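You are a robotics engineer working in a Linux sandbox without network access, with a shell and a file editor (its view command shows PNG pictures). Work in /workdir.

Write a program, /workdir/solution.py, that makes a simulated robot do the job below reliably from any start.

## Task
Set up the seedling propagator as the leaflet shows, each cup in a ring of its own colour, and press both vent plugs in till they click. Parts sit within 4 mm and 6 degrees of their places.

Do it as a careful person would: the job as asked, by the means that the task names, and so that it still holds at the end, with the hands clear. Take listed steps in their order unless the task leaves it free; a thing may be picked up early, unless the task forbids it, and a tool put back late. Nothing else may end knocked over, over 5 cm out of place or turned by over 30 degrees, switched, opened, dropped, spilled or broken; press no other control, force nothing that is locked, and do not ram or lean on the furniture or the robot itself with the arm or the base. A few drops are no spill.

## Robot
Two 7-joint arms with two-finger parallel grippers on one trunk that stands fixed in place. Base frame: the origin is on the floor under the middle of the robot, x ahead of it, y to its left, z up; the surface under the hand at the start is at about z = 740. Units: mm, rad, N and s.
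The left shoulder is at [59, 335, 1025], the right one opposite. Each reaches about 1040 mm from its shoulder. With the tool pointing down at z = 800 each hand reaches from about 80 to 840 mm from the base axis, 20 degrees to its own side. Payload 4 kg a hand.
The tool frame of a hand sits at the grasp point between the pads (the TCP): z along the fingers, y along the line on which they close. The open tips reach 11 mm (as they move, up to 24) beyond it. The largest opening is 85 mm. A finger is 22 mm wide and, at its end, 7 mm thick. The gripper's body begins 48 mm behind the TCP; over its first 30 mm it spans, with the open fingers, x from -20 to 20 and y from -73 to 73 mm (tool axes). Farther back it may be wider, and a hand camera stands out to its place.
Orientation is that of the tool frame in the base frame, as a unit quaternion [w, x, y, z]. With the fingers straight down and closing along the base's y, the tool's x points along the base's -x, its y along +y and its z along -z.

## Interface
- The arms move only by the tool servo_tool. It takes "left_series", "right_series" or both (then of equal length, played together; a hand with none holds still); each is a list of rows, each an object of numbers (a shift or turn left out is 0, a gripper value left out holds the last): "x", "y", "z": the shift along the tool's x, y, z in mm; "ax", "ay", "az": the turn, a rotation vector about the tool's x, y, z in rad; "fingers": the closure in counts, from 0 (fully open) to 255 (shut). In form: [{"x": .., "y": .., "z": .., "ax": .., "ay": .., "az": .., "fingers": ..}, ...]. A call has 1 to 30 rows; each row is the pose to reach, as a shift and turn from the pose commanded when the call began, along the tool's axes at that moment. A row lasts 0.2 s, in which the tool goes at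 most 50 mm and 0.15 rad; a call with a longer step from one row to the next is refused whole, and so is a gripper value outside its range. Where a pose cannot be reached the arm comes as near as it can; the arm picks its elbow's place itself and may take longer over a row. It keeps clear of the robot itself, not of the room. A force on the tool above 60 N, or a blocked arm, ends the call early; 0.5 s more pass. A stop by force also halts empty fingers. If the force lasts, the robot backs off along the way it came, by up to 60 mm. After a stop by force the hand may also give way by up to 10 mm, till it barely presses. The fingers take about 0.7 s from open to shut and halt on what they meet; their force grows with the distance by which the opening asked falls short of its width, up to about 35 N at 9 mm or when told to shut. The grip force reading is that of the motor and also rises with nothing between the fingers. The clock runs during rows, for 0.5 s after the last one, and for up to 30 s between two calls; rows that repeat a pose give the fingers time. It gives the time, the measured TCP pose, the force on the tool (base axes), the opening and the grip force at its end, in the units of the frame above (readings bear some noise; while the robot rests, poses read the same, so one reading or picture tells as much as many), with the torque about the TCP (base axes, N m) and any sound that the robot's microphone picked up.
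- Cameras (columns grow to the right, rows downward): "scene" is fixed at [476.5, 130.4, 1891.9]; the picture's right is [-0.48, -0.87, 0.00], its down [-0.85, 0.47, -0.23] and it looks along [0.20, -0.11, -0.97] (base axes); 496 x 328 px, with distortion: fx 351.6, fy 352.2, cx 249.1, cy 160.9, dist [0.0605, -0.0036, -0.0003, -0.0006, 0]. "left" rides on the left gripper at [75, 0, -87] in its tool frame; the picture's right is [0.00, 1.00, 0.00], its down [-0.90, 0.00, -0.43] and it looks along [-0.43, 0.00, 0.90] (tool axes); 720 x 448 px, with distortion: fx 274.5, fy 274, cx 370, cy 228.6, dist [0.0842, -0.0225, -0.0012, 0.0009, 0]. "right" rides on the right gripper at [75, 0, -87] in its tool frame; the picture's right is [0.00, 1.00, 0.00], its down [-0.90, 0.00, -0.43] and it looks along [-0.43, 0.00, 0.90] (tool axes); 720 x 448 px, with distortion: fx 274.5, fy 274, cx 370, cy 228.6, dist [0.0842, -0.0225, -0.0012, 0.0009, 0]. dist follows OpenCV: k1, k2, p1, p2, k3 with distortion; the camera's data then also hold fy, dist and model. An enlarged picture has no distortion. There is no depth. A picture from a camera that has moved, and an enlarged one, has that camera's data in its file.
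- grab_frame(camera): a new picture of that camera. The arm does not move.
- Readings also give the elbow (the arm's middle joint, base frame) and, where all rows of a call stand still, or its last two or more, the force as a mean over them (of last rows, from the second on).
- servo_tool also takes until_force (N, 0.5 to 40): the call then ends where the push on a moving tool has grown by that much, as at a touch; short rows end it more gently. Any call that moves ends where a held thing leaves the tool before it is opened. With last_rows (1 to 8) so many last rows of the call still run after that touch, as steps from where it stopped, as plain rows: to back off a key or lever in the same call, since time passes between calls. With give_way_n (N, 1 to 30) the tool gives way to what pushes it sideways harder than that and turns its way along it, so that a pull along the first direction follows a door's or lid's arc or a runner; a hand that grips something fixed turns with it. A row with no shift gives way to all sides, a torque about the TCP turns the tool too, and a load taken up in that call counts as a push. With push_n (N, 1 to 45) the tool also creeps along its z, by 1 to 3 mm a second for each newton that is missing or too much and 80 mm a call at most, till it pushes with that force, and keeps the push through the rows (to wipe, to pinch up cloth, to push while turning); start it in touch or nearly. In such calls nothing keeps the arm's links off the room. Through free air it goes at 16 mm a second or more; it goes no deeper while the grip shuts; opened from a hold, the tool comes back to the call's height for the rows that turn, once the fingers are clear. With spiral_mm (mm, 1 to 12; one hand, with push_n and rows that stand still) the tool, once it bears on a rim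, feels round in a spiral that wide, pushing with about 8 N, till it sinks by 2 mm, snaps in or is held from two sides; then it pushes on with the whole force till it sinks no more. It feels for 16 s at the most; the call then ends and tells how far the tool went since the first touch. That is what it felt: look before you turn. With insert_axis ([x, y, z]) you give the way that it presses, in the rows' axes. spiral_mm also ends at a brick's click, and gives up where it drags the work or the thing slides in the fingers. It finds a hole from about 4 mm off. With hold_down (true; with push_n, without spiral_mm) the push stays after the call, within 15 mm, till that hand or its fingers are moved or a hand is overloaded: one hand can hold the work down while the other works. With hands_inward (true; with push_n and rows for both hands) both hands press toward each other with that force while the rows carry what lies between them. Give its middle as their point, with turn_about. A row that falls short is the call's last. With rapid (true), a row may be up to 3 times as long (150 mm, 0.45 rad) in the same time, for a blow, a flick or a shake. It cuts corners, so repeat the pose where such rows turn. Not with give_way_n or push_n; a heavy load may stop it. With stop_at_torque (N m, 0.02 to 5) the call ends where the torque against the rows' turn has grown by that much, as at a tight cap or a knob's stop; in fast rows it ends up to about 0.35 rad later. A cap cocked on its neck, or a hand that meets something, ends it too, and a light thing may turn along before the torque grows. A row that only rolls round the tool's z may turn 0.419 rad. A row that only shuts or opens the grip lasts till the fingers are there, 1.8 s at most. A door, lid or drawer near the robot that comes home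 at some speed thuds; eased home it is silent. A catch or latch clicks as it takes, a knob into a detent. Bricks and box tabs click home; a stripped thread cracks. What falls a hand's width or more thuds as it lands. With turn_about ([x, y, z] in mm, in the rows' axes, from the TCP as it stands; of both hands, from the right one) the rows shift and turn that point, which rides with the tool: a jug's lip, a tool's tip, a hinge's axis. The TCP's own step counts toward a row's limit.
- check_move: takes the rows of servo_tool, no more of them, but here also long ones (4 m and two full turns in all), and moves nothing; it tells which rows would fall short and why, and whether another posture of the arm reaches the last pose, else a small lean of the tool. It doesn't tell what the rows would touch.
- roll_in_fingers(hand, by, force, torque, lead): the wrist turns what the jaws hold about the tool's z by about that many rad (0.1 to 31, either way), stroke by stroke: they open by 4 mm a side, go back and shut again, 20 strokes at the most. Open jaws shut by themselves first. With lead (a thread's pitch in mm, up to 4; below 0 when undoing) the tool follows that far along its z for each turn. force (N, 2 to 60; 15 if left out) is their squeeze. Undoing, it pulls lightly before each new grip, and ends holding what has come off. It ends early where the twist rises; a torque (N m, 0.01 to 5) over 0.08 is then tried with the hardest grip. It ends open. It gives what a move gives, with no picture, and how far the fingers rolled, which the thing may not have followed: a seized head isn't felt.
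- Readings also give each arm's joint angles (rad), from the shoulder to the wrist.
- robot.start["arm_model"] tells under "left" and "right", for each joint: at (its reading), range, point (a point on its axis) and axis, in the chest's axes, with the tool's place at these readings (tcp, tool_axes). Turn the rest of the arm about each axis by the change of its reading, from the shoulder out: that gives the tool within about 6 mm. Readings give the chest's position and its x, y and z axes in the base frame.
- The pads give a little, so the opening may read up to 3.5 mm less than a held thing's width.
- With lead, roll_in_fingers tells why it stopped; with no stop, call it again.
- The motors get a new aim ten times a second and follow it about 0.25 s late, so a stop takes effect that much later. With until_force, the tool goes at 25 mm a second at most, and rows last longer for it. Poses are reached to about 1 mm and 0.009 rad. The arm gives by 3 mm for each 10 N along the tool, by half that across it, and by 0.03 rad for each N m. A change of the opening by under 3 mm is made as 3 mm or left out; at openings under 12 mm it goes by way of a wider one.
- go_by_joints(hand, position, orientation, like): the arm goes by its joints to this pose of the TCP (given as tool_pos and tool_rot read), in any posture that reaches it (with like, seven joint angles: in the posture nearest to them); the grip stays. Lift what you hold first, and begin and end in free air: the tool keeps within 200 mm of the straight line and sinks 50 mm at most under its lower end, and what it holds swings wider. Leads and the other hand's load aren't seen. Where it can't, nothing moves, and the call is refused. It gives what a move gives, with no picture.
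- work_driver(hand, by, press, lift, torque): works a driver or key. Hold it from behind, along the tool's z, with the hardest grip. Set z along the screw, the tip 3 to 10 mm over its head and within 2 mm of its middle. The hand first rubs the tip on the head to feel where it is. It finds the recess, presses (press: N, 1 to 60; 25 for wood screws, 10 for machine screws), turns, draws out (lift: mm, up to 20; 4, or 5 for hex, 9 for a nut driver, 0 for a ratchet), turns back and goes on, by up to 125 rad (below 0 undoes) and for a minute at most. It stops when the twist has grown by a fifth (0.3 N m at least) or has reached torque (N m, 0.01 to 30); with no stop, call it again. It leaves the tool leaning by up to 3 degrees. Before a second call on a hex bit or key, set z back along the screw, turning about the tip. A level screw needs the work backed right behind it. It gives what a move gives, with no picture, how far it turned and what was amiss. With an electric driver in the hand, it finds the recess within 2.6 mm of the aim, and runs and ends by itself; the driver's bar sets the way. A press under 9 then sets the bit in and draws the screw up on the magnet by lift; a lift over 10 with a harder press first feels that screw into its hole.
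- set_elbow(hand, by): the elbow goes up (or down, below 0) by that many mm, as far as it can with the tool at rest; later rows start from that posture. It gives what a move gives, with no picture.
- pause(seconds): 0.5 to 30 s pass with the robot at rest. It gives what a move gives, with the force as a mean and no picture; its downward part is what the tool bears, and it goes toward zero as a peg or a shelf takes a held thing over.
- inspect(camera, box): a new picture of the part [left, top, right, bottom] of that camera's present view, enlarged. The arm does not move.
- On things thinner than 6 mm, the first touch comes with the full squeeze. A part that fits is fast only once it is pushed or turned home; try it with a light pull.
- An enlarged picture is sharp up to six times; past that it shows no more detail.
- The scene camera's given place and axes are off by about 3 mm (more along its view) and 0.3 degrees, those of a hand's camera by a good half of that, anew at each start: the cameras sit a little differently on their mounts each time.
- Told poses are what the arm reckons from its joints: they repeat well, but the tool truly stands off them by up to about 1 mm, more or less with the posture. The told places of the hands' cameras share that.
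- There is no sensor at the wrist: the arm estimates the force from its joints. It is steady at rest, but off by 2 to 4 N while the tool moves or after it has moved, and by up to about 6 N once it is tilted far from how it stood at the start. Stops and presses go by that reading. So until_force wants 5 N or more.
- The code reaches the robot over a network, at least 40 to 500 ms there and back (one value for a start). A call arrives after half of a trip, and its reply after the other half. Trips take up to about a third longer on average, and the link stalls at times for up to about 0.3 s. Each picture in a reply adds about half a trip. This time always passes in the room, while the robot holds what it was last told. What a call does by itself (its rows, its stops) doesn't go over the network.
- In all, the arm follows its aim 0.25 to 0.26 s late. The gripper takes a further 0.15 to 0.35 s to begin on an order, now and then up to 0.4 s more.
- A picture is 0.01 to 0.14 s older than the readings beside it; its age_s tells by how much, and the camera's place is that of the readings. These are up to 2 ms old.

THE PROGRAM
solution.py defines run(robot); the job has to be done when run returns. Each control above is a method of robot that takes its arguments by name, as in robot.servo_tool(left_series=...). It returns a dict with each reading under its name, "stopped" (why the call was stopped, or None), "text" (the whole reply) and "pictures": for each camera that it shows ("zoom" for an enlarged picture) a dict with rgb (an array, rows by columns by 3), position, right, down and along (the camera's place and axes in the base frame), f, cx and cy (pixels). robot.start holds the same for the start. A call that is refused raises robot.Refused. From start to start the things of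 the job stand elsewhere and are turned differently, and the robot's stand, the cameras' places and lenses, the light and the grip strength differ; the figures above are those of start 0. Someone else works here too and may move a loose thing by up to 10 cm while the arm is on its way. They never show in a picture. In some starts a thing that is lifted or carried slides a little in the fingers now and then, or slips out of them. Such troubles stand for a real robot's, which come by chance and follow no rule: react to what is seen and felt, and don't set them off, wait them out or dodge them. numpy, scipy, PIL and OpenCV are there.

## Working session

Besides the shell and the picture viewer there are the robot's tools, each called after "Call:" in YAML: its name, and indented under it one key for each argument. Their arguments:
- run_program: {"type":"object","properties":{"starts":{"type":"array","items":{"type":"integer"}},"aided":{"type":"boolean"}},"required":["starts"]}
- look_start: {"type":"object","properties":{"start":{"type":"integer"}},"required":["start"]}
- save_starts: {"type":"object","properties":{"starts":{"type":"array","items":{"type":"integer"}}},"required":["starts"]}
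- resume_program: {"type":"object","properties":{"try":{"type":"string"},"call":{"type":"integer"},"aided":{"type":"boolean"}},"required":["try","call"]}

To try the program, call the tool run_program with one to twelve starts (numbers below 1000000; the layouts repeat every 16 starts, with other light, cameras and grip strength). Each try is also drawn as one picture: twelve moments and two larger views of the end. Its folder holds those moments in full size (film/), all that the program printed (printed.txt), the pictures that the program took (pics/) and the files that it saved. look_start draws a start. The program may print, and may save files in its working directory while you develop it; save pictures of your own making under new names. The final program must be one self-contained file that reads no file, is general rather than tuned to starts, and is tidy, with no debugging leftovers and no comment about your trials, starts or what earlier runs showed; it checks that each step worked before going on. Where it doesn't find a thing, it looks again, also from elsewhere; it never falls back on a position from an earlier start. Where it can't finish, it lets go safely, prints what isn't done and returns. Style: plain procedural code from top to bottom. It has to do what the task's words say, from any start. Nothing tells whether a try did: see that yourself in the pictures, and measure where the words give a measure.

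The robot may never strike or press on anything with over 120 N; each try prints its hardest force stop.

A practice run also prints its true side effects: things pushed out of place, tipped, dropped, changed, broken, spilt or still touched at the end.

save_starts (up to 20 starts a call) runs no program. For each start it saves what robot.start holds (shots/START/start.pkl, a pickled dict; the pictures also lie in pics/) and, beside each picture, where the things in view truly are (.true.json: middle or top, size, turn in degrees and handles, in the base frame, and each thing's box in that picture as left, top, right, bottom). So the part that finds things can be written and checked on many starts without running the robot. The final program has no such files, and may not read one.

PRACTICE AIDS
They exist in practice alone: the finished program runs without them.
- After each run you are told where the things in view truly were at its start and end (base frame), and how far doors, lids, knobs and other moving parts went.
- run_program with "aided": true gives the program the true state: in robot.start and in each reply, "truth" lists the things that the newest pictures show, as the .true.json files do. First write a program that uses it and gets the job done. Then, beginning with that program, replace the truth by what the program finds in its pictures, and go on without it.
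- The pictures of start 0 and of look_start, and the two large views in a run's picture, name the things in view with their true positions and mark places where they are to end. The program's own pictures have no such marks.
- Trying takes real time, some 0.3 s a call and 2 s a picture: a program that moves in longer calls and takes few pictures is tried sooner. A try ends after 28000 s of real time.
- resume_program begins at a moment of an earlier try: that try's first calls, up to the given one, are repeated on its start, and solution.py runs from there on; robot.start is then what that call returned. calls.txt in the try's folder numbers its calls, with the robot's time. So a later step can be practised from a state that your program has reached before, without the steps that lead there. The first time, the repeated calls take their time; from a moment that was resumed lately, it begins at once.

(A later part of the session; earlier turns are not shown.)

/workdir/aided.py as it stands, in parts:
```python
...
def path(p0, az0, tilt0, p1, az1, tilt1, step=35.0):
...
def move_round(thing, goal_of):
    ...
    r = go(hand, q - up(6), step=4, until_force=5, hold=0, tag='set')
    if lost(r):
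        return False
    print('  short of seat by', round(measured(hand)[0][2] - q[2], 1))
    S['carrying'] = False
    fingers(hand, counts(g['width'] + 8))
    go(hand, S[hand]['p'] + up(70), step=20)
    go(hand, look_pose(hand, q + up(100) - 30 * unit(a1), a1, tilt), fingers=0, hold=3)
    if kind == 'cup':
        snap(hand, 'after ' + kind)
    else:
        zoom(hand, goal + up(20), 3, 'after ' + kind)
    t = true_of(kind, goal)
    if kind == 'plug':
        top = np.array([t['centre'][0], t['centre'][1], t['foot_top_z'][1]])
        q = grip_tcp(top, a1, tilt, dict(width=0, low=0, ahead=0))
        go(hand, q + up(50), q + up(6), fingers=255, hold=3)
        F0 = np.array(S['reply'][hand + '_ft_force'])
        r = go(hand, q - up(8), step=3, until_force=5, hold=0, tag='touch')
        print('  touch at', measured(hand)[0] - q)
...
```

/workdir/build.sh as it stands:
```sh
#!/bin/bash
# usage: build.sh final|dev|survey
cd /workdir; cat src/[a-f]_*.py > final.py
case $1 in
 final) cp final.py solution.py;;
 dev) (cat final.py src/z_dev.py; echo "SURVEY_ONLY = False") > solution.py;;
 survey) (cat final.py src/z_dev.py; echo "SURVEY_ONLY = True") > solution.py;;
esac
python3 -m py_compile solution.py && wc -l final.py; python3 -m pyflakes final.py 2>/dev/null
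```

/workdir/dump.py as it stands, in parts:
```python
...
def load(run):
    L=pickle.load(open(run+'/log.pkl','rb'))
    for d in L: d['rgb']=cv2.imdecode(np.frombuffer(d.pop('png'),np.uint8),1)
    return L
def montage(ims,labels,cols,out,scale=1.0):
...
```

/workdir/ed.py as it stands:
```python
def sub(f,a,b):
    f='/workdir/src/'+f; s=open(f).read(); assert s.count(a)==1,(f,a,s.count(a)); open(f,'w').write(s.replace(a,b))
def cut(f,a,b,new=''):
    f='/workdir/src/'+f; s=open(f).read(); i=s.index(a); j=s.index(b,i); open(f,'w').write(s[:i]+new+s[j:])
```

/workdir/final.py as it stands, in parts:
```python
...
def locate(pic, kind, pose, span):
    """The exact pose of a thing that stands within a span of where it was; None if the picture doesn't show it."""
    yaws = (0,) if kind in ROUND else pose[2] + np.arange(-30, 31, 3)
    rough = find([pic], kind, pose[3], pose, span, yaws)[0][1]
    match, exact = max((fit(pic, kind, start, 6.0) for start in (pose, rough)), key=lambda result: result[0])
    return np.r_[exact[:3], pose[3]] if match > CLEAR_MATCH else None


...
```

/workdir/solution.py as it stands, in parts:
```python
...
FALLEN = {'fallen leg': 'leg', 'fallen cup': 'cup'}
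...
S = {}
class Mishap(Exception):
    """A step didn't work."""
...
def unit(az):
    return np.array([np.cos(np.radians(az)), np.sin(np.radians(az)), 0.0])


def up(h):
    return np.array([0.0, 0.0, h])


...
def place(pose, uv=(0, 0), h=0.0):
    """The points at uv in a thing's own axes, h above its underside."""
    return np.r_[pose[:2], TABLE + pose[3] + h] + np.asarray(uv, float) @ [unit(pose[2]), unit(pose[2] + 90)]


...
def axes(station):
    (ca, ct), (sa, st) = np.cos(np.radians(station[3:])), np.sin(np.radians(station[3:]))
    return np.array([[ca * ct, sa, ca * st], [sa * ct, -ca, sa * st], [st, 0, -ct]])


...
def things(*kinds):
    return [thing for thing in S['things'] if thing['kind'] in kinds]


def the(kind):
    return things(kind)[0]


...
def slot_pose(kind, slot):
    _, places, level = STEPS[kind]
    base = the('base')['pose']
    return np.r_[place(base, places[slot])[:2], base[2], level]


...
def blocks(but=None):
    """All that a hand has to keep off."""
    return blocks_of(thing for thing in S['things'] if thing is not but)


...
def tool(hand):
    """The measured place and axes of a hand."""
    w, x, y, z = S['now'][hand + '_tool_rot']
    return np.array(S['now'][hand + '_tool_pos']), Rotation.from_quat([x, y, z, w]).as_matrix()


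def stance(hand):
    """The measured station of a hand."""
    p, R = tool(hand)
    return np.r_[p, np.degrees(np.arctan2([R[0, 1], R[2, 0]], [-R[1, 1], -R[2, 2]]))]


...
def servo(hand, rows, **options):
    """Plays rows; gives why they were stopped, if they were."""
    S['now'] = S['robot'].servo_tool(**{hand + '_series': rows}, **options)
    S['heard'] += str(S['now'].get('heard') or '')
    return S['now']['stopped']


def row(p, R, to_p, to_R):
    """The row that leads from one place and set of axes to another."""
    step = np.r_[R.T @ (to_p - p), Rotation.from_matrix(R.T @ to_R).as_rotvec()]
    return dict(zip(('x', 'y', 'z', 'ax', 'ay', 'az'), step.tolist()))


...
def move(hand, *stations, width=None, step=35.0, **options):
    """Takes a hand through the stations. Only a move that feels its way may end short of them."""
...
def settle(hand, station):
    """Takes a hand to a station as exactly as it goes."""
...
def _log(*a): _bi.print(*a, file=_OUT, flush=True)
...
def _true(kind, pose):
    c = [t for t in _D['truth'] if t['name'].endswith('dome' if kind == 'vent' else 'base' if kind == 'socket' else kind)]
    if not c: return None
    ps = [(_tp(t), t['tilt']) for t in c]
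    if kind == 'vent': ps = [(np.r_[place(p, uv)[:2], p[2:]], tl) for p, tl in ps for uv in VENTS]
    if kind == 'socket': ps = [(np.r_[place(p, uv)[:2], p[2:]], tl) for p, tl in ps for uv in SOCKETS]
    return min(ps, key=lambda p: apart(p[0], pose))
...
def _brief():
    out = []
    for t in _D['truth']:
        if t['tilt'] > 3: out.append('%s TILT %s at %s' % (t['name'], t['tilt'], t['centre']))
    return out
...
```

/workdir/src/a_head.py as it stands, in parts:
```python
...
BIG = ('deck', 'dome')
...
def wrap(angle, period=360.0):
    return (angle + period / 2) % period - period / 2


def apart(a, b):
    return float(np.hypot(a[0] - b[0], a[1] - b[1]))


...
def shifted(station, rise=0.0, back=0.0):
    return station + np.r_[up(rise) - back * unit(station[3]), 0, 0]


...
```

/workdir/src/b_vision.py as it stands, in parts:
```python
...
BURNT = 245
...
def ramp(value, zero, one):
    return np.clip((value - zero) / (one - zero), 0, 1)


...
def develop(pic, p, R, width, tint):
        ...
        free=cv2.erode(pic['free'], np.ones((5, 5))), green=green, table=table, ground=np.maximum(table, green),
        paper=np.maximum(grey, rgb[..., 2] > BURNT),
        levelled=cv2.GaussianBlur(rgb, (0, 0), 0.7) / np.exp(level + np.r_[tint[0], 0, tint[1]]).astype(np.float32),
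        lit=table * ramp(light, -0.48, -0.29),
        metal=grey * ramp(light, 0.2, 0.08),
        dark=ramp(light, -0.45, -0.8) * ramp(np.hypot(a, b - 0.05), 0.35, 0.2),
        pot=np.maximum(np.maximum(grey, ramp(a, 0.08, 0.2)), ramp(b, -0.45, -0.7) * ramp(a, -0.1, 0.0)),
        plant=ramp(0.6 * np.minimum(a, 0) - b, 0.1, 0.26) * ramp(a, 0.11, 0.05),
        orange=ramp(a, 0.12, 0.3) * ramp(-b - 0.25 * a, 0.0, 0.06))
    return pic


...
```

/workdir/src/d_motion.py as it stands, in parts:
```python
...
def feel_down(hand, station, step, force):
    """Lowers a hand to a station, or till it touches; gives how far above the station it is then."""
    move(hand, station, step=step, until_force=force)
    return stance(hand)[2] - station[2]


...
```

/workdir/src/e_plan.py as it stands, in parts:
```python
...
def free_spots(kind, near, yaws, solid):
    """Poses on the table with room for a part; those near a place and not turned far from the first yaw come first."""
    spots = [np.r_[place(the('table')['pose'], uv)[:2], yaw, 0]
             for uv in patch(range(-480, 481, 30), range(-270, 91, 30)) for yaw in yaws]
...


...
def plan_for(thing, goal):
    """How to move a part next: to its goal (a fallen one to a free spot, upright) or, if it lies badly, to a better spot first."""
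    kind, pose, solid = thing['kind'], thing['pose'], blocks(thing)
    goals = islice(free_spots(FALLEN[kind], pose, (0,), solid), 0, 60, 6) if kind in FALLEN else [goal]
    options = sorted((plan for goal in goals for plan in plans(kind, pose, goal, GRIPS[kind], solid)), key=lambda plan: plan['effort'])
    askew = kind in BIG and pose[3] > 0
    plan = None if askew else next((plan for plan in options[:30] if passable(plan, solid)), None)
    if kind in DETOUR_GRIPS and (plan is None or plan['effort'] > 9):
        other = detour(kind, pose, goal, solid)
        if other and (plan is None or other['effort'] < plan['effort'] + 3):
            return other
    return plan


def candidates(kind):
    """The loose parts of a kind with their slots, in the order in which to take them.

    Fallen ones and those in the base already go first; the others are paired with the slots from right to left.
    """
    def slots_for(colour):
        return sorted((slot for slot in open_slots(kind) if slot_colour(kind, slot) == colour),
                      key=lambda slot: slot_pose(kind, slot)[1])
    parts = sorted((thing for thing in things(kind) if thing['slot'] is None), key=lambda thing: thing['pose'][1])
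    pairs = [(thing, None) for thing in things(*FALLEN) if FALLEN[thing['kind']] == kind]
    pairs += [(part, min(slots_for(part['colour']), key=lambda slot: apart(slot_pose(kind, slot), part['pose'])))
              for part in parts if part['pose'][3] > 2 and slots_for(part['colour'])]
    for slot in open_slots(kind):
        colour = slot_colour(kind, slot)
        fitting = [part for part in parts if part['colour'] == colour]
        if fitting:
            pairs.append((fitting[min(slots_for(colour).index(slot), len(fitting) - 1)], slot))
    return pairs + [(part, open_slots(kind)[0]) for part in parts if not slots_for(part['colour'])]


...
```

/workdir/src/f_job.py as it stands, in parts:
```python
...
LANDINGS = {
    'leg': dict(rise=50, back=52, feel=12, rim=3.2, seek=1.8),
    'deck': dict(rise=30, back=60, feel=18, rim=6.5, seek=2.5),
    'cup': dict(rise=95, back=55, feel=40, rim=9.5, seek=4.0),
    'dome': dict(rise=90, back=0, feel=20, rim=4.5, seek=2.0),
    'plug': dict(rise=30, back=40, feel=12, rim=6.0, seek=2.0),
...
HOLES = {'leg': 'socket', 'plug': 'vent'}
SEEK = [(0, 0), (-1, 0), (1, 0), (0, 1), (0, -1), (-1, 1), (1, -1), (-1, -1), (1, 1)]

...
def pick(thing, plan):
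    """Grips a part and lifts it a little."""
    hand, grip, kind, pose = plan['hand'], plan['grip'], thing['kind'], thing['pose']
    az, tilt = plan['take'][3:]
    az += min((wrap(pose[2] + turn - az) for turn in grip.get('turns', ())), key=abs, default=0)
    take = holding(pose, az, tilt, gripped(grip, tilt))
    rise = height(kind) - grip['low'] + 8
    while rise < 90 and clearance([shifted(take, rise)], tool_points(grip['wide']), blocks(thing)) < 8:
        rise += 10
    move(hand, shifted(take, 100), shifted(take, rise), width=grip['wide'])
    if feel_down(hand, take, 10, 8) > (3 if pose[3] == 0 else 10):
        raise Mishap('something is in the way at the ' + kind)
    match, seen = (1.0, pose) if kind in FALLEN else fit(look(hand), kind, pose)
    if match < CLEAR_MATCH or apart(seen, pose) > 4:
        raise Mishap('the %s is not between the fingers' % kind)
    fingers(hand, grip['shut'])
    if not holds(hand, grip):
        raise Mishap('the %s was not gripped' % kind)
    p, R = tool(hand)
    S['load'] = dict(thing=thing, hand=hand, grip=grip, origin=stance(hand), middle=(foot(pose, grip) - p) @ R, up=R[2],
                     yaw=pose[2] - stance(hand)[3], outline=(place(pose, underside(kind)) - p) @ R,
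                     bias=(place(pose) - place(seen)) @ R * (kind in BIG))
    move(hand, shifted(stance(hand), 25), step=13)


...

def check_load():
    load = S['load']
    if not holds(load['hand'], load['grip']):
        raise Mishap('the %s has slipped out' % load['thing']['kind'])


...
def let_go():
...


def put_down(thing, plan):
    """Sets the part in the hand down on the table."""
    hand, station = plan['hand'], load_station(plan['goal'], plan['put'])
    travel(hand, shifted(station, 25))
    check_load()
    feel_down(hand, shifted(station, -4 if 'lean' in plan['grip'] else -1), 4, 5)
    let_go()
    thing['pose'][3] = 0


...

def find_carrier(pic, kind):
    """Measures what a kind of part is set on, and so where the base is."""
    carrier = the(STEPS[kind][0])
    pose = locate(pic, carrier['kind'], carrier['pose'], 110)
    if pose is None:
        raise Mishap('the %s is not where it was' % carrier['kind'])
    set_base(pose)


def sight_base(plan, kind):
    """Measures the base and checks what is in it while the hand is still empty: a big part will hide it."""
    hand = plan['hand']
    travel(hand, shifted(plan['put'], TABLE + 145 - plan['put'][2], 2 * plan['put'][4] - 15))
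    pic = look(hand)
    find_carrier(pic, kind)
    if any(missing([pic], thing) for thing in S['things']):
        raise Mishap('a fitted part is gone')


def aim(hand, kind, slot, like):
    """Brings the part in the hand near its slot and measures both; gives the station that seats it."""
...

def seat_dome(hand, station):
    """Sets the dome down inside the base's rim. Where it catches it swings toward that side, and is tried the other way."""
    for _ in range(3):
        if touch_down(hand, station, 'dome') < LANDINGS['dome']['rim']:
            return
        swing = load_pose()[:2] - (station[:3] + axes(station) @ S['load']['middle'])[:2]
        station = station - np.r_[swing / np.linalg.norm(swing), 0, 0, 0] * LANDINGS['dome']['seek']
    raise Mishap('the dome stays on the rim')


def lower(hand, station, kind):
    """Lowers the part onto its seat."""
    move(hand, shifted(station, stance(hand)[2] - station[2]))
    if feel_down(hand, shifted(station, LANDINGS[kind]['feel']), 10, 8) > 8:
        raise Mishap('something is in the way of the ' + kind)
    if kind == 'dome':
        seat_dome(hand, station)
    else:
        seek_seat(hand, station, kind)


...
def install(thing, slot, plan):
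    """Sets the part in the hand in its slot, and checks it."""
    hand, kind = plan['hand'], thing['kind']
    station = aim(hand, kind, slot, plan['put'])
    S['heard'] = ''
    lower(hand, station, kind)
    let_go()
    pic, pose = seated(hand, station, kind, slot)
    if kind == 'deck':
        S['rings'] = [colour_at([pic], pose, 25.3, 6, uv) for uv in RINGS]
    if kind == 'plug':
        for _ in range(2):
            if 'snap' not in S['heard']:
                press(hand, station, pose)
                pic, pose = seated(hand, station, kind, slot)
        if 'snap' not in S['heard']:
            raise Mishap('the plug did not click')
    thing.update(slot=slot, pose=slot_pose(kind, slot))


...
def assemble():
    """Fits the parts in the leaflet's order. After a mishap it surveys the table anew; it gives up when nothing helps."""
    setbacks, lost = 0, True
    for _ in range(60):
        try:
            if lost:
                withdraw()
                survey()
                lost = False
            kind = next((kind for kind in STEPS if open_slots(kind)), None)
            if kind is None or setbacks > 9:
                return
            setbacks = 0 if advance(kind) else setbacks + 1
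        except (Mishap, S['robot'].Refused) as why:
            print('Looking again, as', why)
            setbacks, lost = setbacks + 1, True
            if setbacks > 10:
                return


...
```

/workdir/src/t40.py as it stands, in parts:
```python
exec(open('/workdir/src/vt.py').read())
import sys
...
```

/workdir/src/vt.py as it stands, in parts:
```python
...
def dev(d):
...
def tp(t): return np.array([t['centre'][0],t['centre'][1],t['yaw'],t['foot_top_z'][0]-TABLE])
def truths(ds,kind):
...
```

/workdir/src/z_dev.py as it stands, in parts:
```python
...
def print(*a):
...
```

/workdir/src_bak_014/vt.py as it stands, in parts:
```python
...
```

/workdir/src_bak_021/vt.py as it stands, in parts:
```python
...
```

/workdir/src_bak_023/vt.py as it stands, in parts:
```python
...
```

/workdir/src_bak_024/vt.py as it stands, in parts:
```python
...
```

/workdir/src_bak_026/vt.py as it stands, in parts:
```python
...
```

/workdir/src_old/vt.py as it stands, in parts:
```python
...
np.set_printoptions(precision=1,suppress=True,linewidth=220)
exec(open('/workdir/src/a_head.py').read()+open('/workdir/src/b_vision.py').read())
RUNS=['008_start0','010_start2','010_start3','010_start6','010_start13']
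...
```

```bash
cd /workdir; cp -r src src_bak_033; python3 - <<'E'
import sys; sys.path.insert(0,'/workdir/src'); sys.path.insert(0,'/workdir')
from ed import *
sub('b_vision.py',"        orange=ramp(a, 0.12, 0.3) * ramp(-b - 0.25 * a, 0.0, 0.06))",
"        orange=np.maximum(ramp(a, 0.12, 0.3), (rgb[..., 0] > BURNT) * ramp(b, -0.1, -0.2)) * ramp(-b - 0.25 * a, 0.0, 0.06))")
sub('f_job.py',"apart(seen, pose) > 4:","apart(seen, pose) > (6 if kind in BIG else 4):")
sub('f_job.py',"""    check_load()
    feel_down(hand, shifted(station, -4 if 'lean' in plan['grip'] else -1), 4, 5)
    let_go()""","""    feel_down(hand, shifted(station, -4 if 'lean' in plan['grip'] else -1), 4, 5)
    check_load()
    let_go()""")
E
OMP_NUM_THREADS=1 timeout 300 python3 src/t40.py 032_127 032_291 | cut -c1-200 | head; grep -h "dome true off" runs/032_*/log.txt runs/026_*/log.txt | cut -c1-150 | head -60
```

```text
032_127 105 rgb [255.  216.  145.5] ab [ 0.09 -0.22] tint [ 0.08 -0.17] score 0.92
032_127 112 rgb [255.  199.  132.5] ab [ 0.21 -0.29] tint [ 0.05 -0.11] score 1.00
032_127 117 rgb [238.5 140.5  85.5] ab [ 0.43 -0.32] tint [ 0.08 -0.18] score 0.99
032_291 63 rgb [253.  177.  119.5] ab [ 0.29 -0.22] tint [ 0.06 -0.16] score 0.92
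032_291 68 rgb [238.  146.   89.5] ab [ 0.35 -0.26] tint [ 0.06 -0.16] score 1.00
    FELT10 short 1.7 miss [-0.1 -1. ] dome true off [-2. -1.] yaw -1 z 33 tilt 4
    FELT3 short 7.5 miss [0.3 0.7] dome true off [2. 1.] yaw 1 z 18 tilt 4
    FELT3 short 16.6 miss [ 0.  -0.4] dome true off [1. 2.] yaw 0 z 26 tilt 3
    FELT3 short 7.1 miss [ 0.4 -0.4] dome true off [-1.  0.] yaw 0 z 18 tilt 4
    FELT10 short 6.5 miss [0.3 0.1] dome true off [ 48. 350.] yaw 1 z 0 tilt 2
    FELT10 short 0.0 miss [-0.7 -0.3] dome true off [-1.  1.] yaw 1 z 37 tilt 0
    FELT3 short 1.5 miss [ 0.7 -0.3] dome true off [0. 1.] yaw 0 z 18 tilt 0
    FELT10 short 0.3 miss [-0.3  0.8] dome true off [-1.  2.] yaw 0 z 38 tilt 0
    FELT3 short 1.4 miss [-0.4  0.1] dome true off [-1.  1.] yaw 0 z 18 tilt 0
    FELT4 short 1.1 miss [ 0.2 -0.1] dome true off [-53. 340.] yaw 30 z 0 tilt 0
    FELT4 short 1.2 miss [ 0.1 -0. ] dome true off [-85. 340.] yaw 31 z 0 tilt 0
    FELT4 short 1.8 miss [ 0.6 -0.4] dome true off [-84. 340.] yaw 31 z 0 tilt 0
    FELT4 short 1.7 miss [0.9 0.3] dome true off [-112.  340.] yaw 30 z 0 tilt 0
    FELT4 short 4.6 miss [0.1 0.8] dome true off [-115.  340.] yaw 45 z 0 tilt 0
    FELT4 short 4.8 miss [-0.5 -0.3] dome true off [-116.  339.] yaw 45 z 0 tilt 0
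    FELT4 short 4.6 miss [ 0.2 -0.1] dome true off [-113.  308.] yaw 30 z 0 tilt 0
    FELT4 short 4.5 miss [0.5 0.1] dome true off [-114.  311.] yaw 31 z 0 tilt 0
    FELT4 short 8.4 miss [0.6 0. ] dome true off [-113.  368.] yaw 30 z 0 tilt 0
    FELT4 short 8.3 miss [-0.1  0.8] dome true off [-83. 309.] yaw 15 z 0 tilt 0
    FELT4 short 0.9 miss [ 0.2 -0.1] dome true off [-108.  367.] yaw 59 z 0 tilt 0
    FELT4 short 1.1 miss [ 0.7 -0.3] dome true off [ 41. 426.] yaw 0 z 0 tilt 0
    FELT4 short 1.3 miss [ 0.3 -0.1] dome true off [ 41. 426.] yaw -1 z 0 tilt 0
    FELT4 short 7.3 miss [ 0.9 -0.6] dome true off [ 42. 426.] yaw -1 z 0 tilt 0
    FELT10 short -0.5 miss [ 0.  -0.1] dome true off [ 1. -1.] yaw 0 z 37 tilt 0
    FELT3 short 11.8 miss [ 0.6 -0.5] dome true off [2. 0.] yaw 0 z 28 tilt 1
    FELT3 short 0.6 miss [0.2 0.5] dome true off [-1.  1.] yaw 0 z 18 tilt 0
    FELT10 short 0.5 miss [-0.4 -0.4] dome true off [0. 1.] yaw 0 z 36 tilt 0
    FELT3 short 2.8 miss [0.4 0.5] dome true off [0. 2.] yaw 0 z 18 tilt 0
    FELT10 short -0.5 miss [-0.4  0.6] dome true off [0. 1.] yaw 0 z 36 tilt 0
    FELT3 short 1.8 miss [-0.1 -0.6] dome true off [ 0. -1.] yaw 0 z 18 tilt 0
    FELT10 short -0.3 miss [0.3 0.7] dome true off [1. 2.] yaw 0 z 37 tilt 0
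    FELT3 short 1.8 miss [-0.1  0.6] dome true off [1. 2.] yaw 0 z 18 tilt 0
    FELT4 short 0.9 miss [0.3 0.1] dome true off [-82. 307.] yaw 14 z 0 tilt 0
    FELT4 short 1.7 miss [0.4 0.4] dome true off [-112.  306.] yaw 30 z 0 tilt 0
    FELT4 short 1.6 miss [-0.4  0.4] dome true off [-113.  307.] yaw 30 z 0 tilt 0
    FELT4 short 3.9 miss [ 1.3 -0.1] dome true off [-82. 336.] yaw 30 z 0 tilt 0
    FELT4 short 3.7 miss [0.4 0.3] dome true off [-82. 337.] yaw 30 z 0 tilt 0
    FELT4 short 3.8 miss [0.3 0.1] dome true off [-112.  337.] yaw 29 z 0 tilt 0
    FELT4 short 4.0 miss [ 0.  -0.2] dome true off [-113.  337.] yaw 45 z 0 tilt 0
    FELT4 short 4.1 miss [-0.3  0.7] dome true off [-113.  338.] yaw 45 z 0 tilt 0
    FELT4 short 4.0 miss [ 0.9 -0.8] dome true off [-111.  367.] yaw 29 z 0 tilt 0
    FELT4 short 3.9 miss [ 0.7 -0.1] dome true off [-112.  367.] yaw 30 z 0 tilt 0
    FELT4 short 2.0 miss [0.4 0.2] dome true off [-142.  333.] yaw 0 z 0 tilt 0
    FELT10 short -0.1 miss [-0.6  0.1] dome true off [-2.  0.] yaw -1 z 36 tilt 0
    FELT3 short 1.8 miss [ 0.9 -0.2] dome true off [-1.  0.] yaw 0 z 18 tilt 0
    FELT10 short 0.0 miss [-0.6  0.3] dome true off [-1.  0.] yaw 1 z 37 tilt 0
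    FELT3 short 1.4 miss [0.1 0.3] dome true off [-1. -1.] yaw 0 z 18 tilt 0
    FELT10 short 1.1 miss [-0.3 -0.4] dome true off [0. 0.] yaw 0 z 38 tilt 0
    FELT3 short 1.6 miss [0.1 0. ] dome true off [0. 0.] yaw 0 z 18 tilt 0
    FELT10 short -0.9 miss [-0.7  0.1] dome true off [0. 1.] yaw 0 z 36 tilt 0
    FELT3 short 1.6 miss [-0.2 -0. ] dome true off [0. 0.] yaw 0 z 18 tilt 0
    FELT4 short 1.2 miss [ 0.2 -0.9] dome true off [-113.  370.] yaw 0 z 0 tilt 0
    FELT4 short 0.7 miss [ 0.2 -0.2] dome true off [ 69. 371.] yaw 0 z 0 tilt 0
    FELT10 short 0.0 miss [ 0.1 -0.2] dome true off [0. 0.] yaw 0 z 37 tilt 0
    FELT3 short 1.1 miss [ 0.  -0.3] dome true off [0. 0.] yaw 0 z 18 tilt 0
    FELT4 short 0.8 miss [0.6 0.2] dome true off [-81. 311.] yaw 15 z 0 tilt 0
    FELT10 short 0.6 miss [-0.4 -0.1] dome true off [1. 1.] yaw 0 z 38 tilt 0
    FELT3 short 11.0 miss [0.3 0.8] dome true off [-5.  2.] yaw 0 z 23 tilt 3
    FELT3 short 15.3 miss [ 0.2 -0.3] dome true off [-14.  -1.] yaw -1 z 30 tilt 3
    FELT3 short 17.9 miss [0.  0.5] dome true off [-15.   1.] yaw -2 z 31 tilt 4
```

```bash
cd /workdir; cat > src/t41.py <<'E'
exec(open('/workdir/src/vt.py').read())
import sys,pickle
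out=[]
for run in sorted(glob.glob('/workdir/runs/032_*')):
    L=load(run)
    for i,d in enumerate(L):
        if 'load_pose' in d:
            out.append((run.split('start')[-1],i,d,L[i-1]))
            print(run,i,d['load_pose'],d['base'],[tp(t) for t in truths([d],'dome')],[tp(t) for t in truths([d],'base')],[t['tilt'] for t in truths([d],'dome')],d['az'].round(),d['tilt'].round())
pickle.dump(out,open('/workdir/low.pkl','wb'))
montage([o[2]['rgb'] for o in out[:6]],[o[0] for o in out[:6]],2,'/workdir/pics/m0.png')
E
OMP_NUM_THREADS=1 timeout 300 python3 src/t41.py | cut -c1-250
```

```text
/workdir/runs/032_start127 90 [772.9 -43.7 -90.8  37.4] [773.3 -43.9 -90.4   0. ] [array([767., -44., -91.,  31.])] [array([766., -45., -91.,   0.])] [4] -1.0 35.0
/workdir/runs/032_start127 91 [771.2 -42.9 -90.2  38. ] [773.3 -43.9 -90.4   0. ] [array([766., -43., -90.,  30.])] [array([766., -45., -91.,   0.])] [4] -0.0 35.0
/workdir/runs/032_start127 92 [770.5 -43.7 -90.5  38.5] [773.3 -43.9 -90.4   0. ] [array([765., -44., -91.,  31.])] [array([766., -45., -91.,   0.])] [4] -0.0 35.0
/workdir/runs/032_start127 103 [767.4 -45.3 -90.4  39.1] [767.5 -44.6 -90.6   0. ] [array([766., -44., -90.,  36.])] [array([766., -45., -91.,   0.])] [1] -0.0 35.0
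/workdir/runs/032_start208 55 [771.5 -45.8 -90.2  38. ] [770.9 -46.  -90.3   0. ] [array([773., -45., -90.,  37.])] [array([773., -46., -90.,   0.])] [0] -0.0 40.0
/workdir/runs/032_start231 85 [826.1 -95.6 -89.7  37.6] [825.6 -94.9 -89.4   0. ] [array([824., -95., -90.,  37.])] [array([823., -95., -90.,   0.])] [0] 0.0 55.0
/workdir/runs/032_start231 86 [822.7 -94.7 -89.6  37.8] [825.6 -94.9 -89.4   0. ] [array([822., -95., -90.,  37.])] [array([823., -95., -90.,   0.])] [0] 0.0 55.0
/workdir/runs/032_start239 56 [771.3 -44.8 -90.   38.5] [771.2 -43.9 -89.9   0. ] [array([771., -45., -90.,  36.])] [array([771., -46., -90.,   0.])] [0] -0.0 40.0
/workdir/runs/032_start252 55 [ 774.  -142.9  -90.2   38. ] [ 774.8 -142.9  -90.     0. ] [array([ 772., -143.,  -90.,   37.])] [array([ 772., -143.,  -90.,    0.])] [0] 0.0 50.0
/workdir/runs/032_start257 55 [773.6 -46.  -90.4  38. ] [773.6 -45.3 -90.2   0. ] [array([773., -45., -90.,  37.])] [array([772., -45., -90.,   0.])] [0] -1.0 40.0
/workdir/runs/032_start291 61 [773.4   5.  -90.6  38.3] [773.1   5.4 -90.4   0. ] [array([772.,   5., -91.,  37.])] [array([773.,   5., -90.,   0.])] [0] -1.0 35.0
```

View /workdir/pics/m0.png

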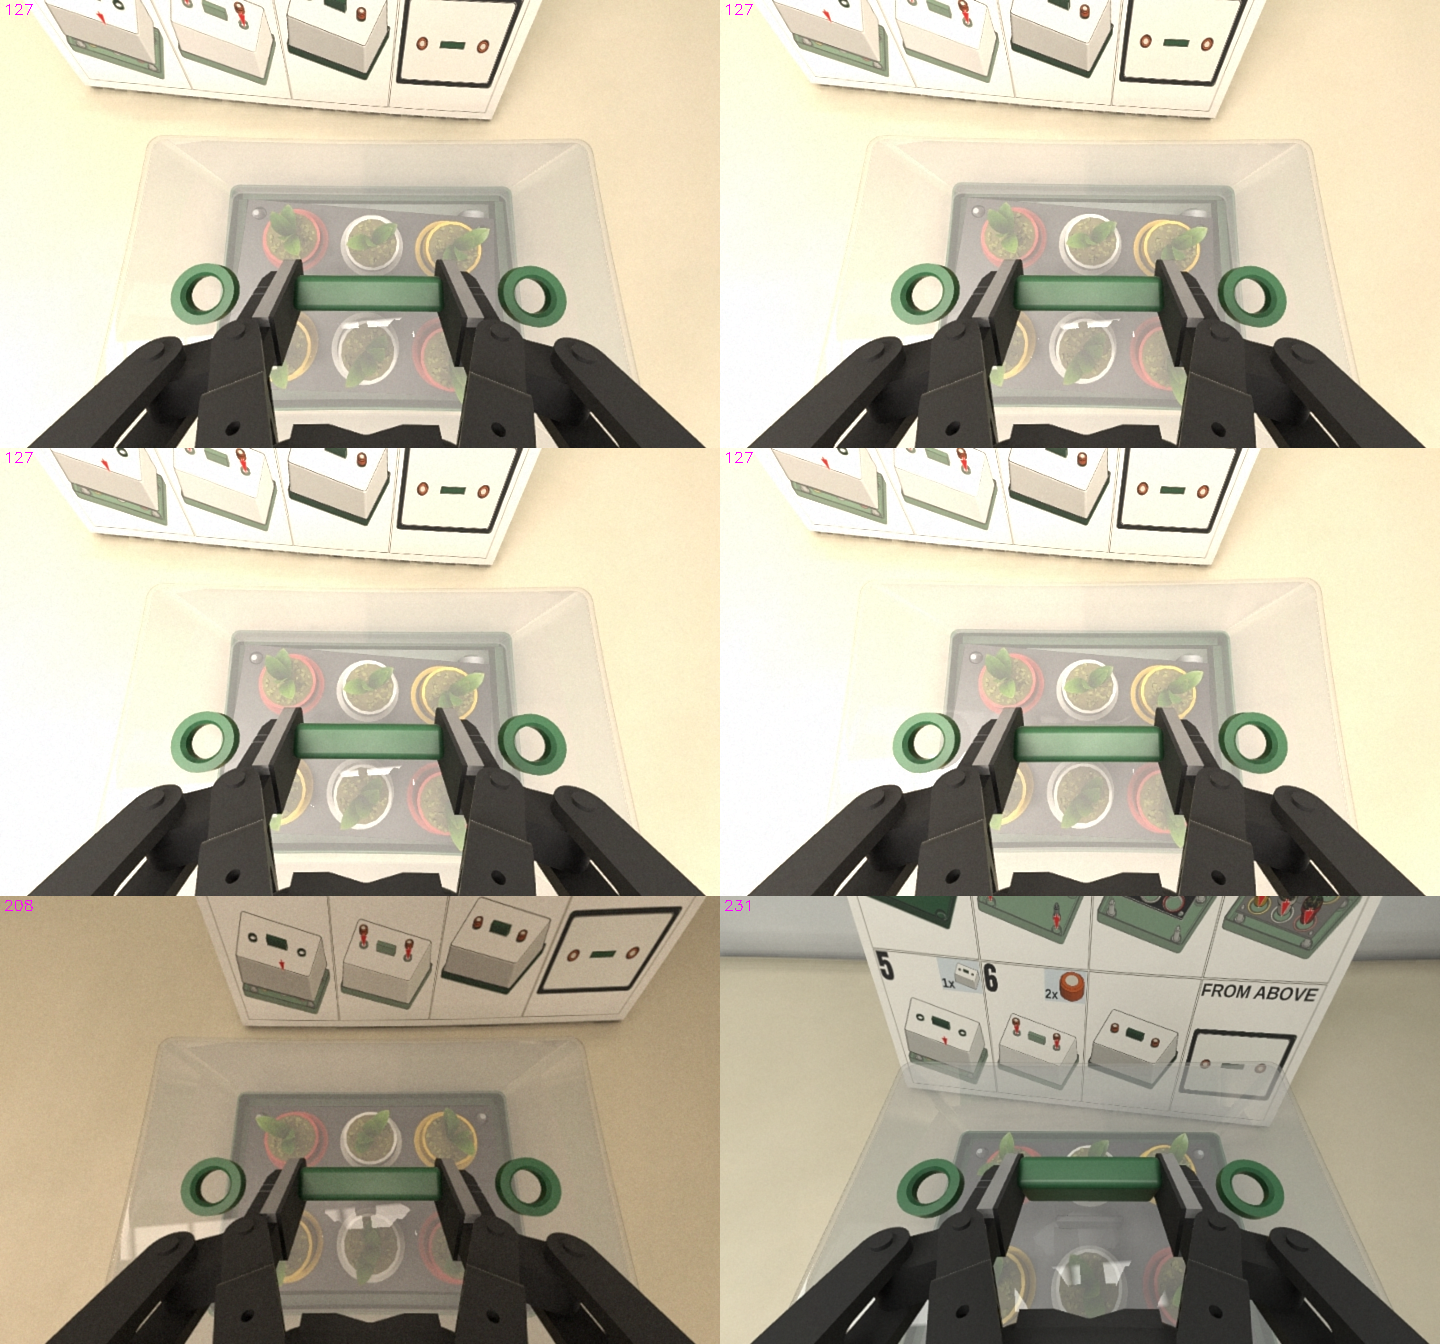

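```bash
cd /workdir; cat > src/t42.py <<'E'
exec(open('/workdir/src/vt.py').read())
import sys,re
from multiprocessing import Pool
def work(run):
    L=load(run); out=[]
    m=re.search(r"lens \{(.*?)\}",open(run+'/log.txt').read()); lens=eval('{'+m[1]+'}') if m else {}
    for i,d in enumerate(L):
        if (d['tag'].startswith('seated') and d['tag'].endswith(' cup') or d['tag'].startswith('sight_base') and d['tag'].endswith('dome')) and d['truth']:
            s=lens.get(d['hand'][0],1); d=dict(d,f=d['f']*s,fy=d['fy']*s); pic=dev(d)
            tb=truths([d],'base'); td=truths([d],'deck')
            if not tb or not td: continue
            tb,td=tp(tb[0]),tp(td[0]); td[3]=38; tb[3]=0
            if d['tag'].startswith('seated'):
                deck=locate(pic,'deck',td,25); base=None if deck is None else locate(pic,'base',np.r_[deck[:3],0],25)
            else:
                base=locate(pic,'base',tb,25); deck=None if base is None else locate(pic,'deck',np.r_[base[:3],38],25)
            out.append((run[-12:],i,d['tag'][:6],None if deck is None or base is None else (apart(deck,base),abs(wrap(deck[2]-base[2],180))),(apart(tb,td),abs(wrap(tb[2]-td[2],180)))))
    return out
if __name__=='__main__':
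    R=sum(Pool(2).map(work,sorted(g for a in sys.argv[1:] for g in glob.glob('/workdir/runs/%s_*'%a))),[])
    print(len(R),'none',[r[:3] for r in R if r[3] is None])
    R=[r for r in R if r[3] is not None]
    for r in sorted(R,key=lambda r:-r[3][0])[:16]: print(r[:3],np.array(r[3]),np.array(r[4]))
    print('yaw');
    for r in sorted(R,key=lambda r:-r[3][1])[:10]: print(r[:3],np.array(r[3]),np.array(r[4]))
E
time OMP_NUM_THREADS=1 timeout 560 python3 src/t42.py 032 026 025 | cut -c1-600 | head -40
```

```text
154 none []
('032_start127', 77, 'seated') [14.8  7.2] [13.9  7. ]
('032_start127', 85, 'seated') [14.8  8. ] [13.6  8. ]
('032_start127', 86, 'sight_') [14.8  8. ] [13.6  8. ]
('032_start127', 73, 'seated') [14.1  6.8] [13.9  7. ]
('032_start127', 53, 'seated') [14.1  6.8] [13.9  7. ]
('032_start127', 81, 'seated') [13.9  7.7] [13.6  8. ]
('032_start127', 99, 'sight_') [7.6 3.9] [6.4 3. ]
('025_start121', 38, 'seated') [2.3 0. ] [1. 0.]
('026_start130', 34, 'seated') [2.2 0.2] [2. 0.]
('032_start252', 34, 'seated') [2.1 0.4] [2. 0.]
('026_start130', 46, 'seated') [2.1 0.3] [2. 0.]
('026_start130', 38, 'seated') [2.  0.2] [2. 0.]
('032_start252', 30, 'seated') [2. 0.] [2. 0.]
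('032_start252', 50, 'seated') [2.  0.2] [2.2 0. ]
('032_start252', 51, 'sight_') [1.9 0.1] [2.2 0. ]
('026_start140', 87, 'sight_') [1.9 0.2] [1. 0.]
yaw
('032_start127', 85, 'seated') [14.8  8. ] [13.6  8. ]
('032_start127', 86, 'sight_') [14.8  8. ] [13.6  8. ]
('032_start127', 81, 'seated') [13.9  7.7] [13.6  8. ]
('032_start127', 77, 'seated') [14.8  7.2] [13.9  7. ]
('032_start127', 73, 'seated') [14.1  6.8] [13.9  7. ]
('032_start127', 53, 'seated') [14.1  6.8] [13.9  7. ]
('032_start127', 99, 'sight_') [7.6 3.9] [6.4 3. ]
('026_start140', 66, 'seated') [0.3 0.8] [1. 1.]
('032_start291', 44, 'seated') [0.7 0.7] [1. 0.]
('026_start140', 70, 'seated') [1.1 0.7] [1. 0.]
real	1m21.149s
user	2m23.529s
sys	0m11.971s
```

```bash
cd /workdir; python3 - <<'E'
import sys; sys.path.insert(0,'/workdir/src'); sys.path.insert(0,'/workdir')
from ed import *
cut('f_job.py',"def seat_dome(","def lower(",'''def seat_dome(hand, station):
    """Dips one corner of the dome inside the base's rim, draws it up to the rim, and only then lowers the rest."""
    settle(hand, shifted(station, LANDINGS['dome']['feel']))
    check_load()
    seat = slot_pose('dome', 0)
    corner = place(seat, (125, 90))
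    outward = place(seat, (1, 1)) - place(seat)
    lean = 0.048 * unit(seat[2] + 90) - 0.067 * unit(seat[2])
    p, R = tool(hand)
    rows = []
    for (first, _), (last, count) in zip(DIP, DIP[1:]):
        for out, rise, part in np.linspace(first, last, count + 1)[1:]:
            turn = Rotation.from_rotvec(part * lean).as_matrix()
            rows.append(row(p, R, corner + out * outward + up(rise) + turn @ (station[:3] - corner), turn @ axes(station)))
    if servo(hand, rows, until_force=8) or feel_down(hand, shifted(station, -1), 3, 5) > LANDINGS['dome']['rim']:
        raise Mishap('the dome stays on the rim')


''')
sub('f_job.py',"SEEK = [","""# The way of the dome's lowest corner: how far outward of its seat and above it, how far the dome leans; rows to get there.
DIP = [((0, 20, 0), 0), ((-4, 18, 1), 3), ((-4, 4, 1), 5), ((-4, 4, 1), 1), ((3, 4, 1), 5), ((3, 4, 0), 9), ((3, 4, 0), 1), ((1, 4, 0), 2)]
SEEK = [""")
sub('f_job.py',"'dome': dict(rise=90, back=0, feel=20, rim=4.5, seek=2.0)","'dome': dict(rise=90, back=0, feel=20, rim=4.5)")
sub('f_job.py',"def sight_base(",'''def check_deck(pic):
    """A blow can knock the deck off its legs. It has to come out again then, and the cups before it."""
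    deck, base = (locate(pic, kind, the(kind)['pose'], 25) for kind in ('deck', 'base'))
    if deck is not None and base is not None and (apart(deck, base) > 5.5 or abs(wrap(deck[2] - base[2], 180)) > 3.5):
        for thing in things('deck', 'cup'):
            thing['slot'] = None
        raise Mishap('the deck has come off its legs')


def sight_base(''')
sub('f_job.py',"""    find_carrier(pic, kind)
    if any(missing""","""    find_carrier(pic, kind)
    if kind == 'dome':
        check_deck(pic)
    if any(missing""")
sub('f_job.py',"""    if kind == 'plug':
        for _ in range(2):""","""    if kind == 'cup':
        check_deck(pic)
    if kind == 'plug':
        for _ in range(2):""")
sub('e_plan.py','''    """How to move a part next: to its goal (a fallen one to a free spot, upright) or, if it lies badly, to a better spot first."""
    kind, pose, solid = thing['kind'], thing['pose'], blocks(thing)
    goals = islice(free_spots(FALLEN[kind], pose, (0,), solid), 0, 60, 6) if kind in FALLEN else [goal]
''','''    """How to move a part next: to its goal (with none, upright onto a free spot) or, if it lies badly, to a better spot first."""
    kind, pose, solid = thing['kind'], thing['pose'], blocks(thing)
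    goals = islice(free_spots(FALLEN.get(kind, kind), pose, (0,), solid), 0, 60, 6) if goal is None else [goal]
''')
sub('e_plan.py',"""    parts = sorted((thing for thing in things(kind) if thing['slot'] is None), key=lambda thing: thing['pose'][1])
""","""    parts = sorted((thing for thing in things(kind) if thing['slot'] is None), key=lambda thing: thing['pose'][1])
    if kind == 'deck' and any(deck['pose'][3] > 0 for deck in parts) and any(cup['pose'][3] > 0 for cup in things('cup')):
        return [(cup, None) for cup in things('cup') if cup['pose'][3] > 0]
""")
sub('e_plan.py',"""    Fallen ones and those in the base already go first; the others are paired with the slots from right to left.
""","""    Fallen ones and those in the base already go first; the others are paired with the slots from right to left.
    A deck that has to come out again is cleared of its cups first.
""")
sub('f_job.py',"""    for _ in range(60):""","""    for _ in range(70):""")
sub('f_job.py',"setbacks > 9:","setbacks > 14:")
sub('f_job.py',"setbacks > 10:","setbacks > 15:")
E
cat > src/x_dip.py <<'E'
_install = install
def install(thing, slot, plan):
    if thing['kind'] == 'dome' and not _D.get('dipped'):
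        _D['dipped'] = True; hand = plan['hand']
        for off in [(2.5, 2.5, 0), (-2.5, -2.5, 0), (2.5, -2.5, 0.7), (-2.5, 2.5, -0.7), (4, 0, 0), (-4, 0, 0), (0, 4, 0), (0, -4, 0)]:
            station = aim(hand, 'dome', slot, plan['put'])
            b0 = _true('base', the('base')['pose'])[0]
            _log('TRIAL', off)
            try:
                lower(hand, station + np.r_[off[:2], 0, off[2], 0], 'dome'); res = 'ok'
            except Mishap as e:
                res = 'FAIL'
            pause_ = S['robot'].grab_frame(camera=hand)
            b1 = _true('base', the('base')['pose'])[0]; d1, tl = _true('dome', b1)
            _log('RESULT', off, res, 'dome off', (d1 - b1)[[0, 1, 3]], 'tilt', tl, 'base moved', (b1 - b0)[:3], _brief())
            move(hand, shifted(stance(hand), 30), step=10)
            if res == 'FAIL':
                raise Mishap('trial failed')
    _install(thing, slot, plan)
E
./build.sh dev; cat src/x_dip.py >> solution.py; python3 -m py_compile solution.py
```

```text
1277 final.py
```

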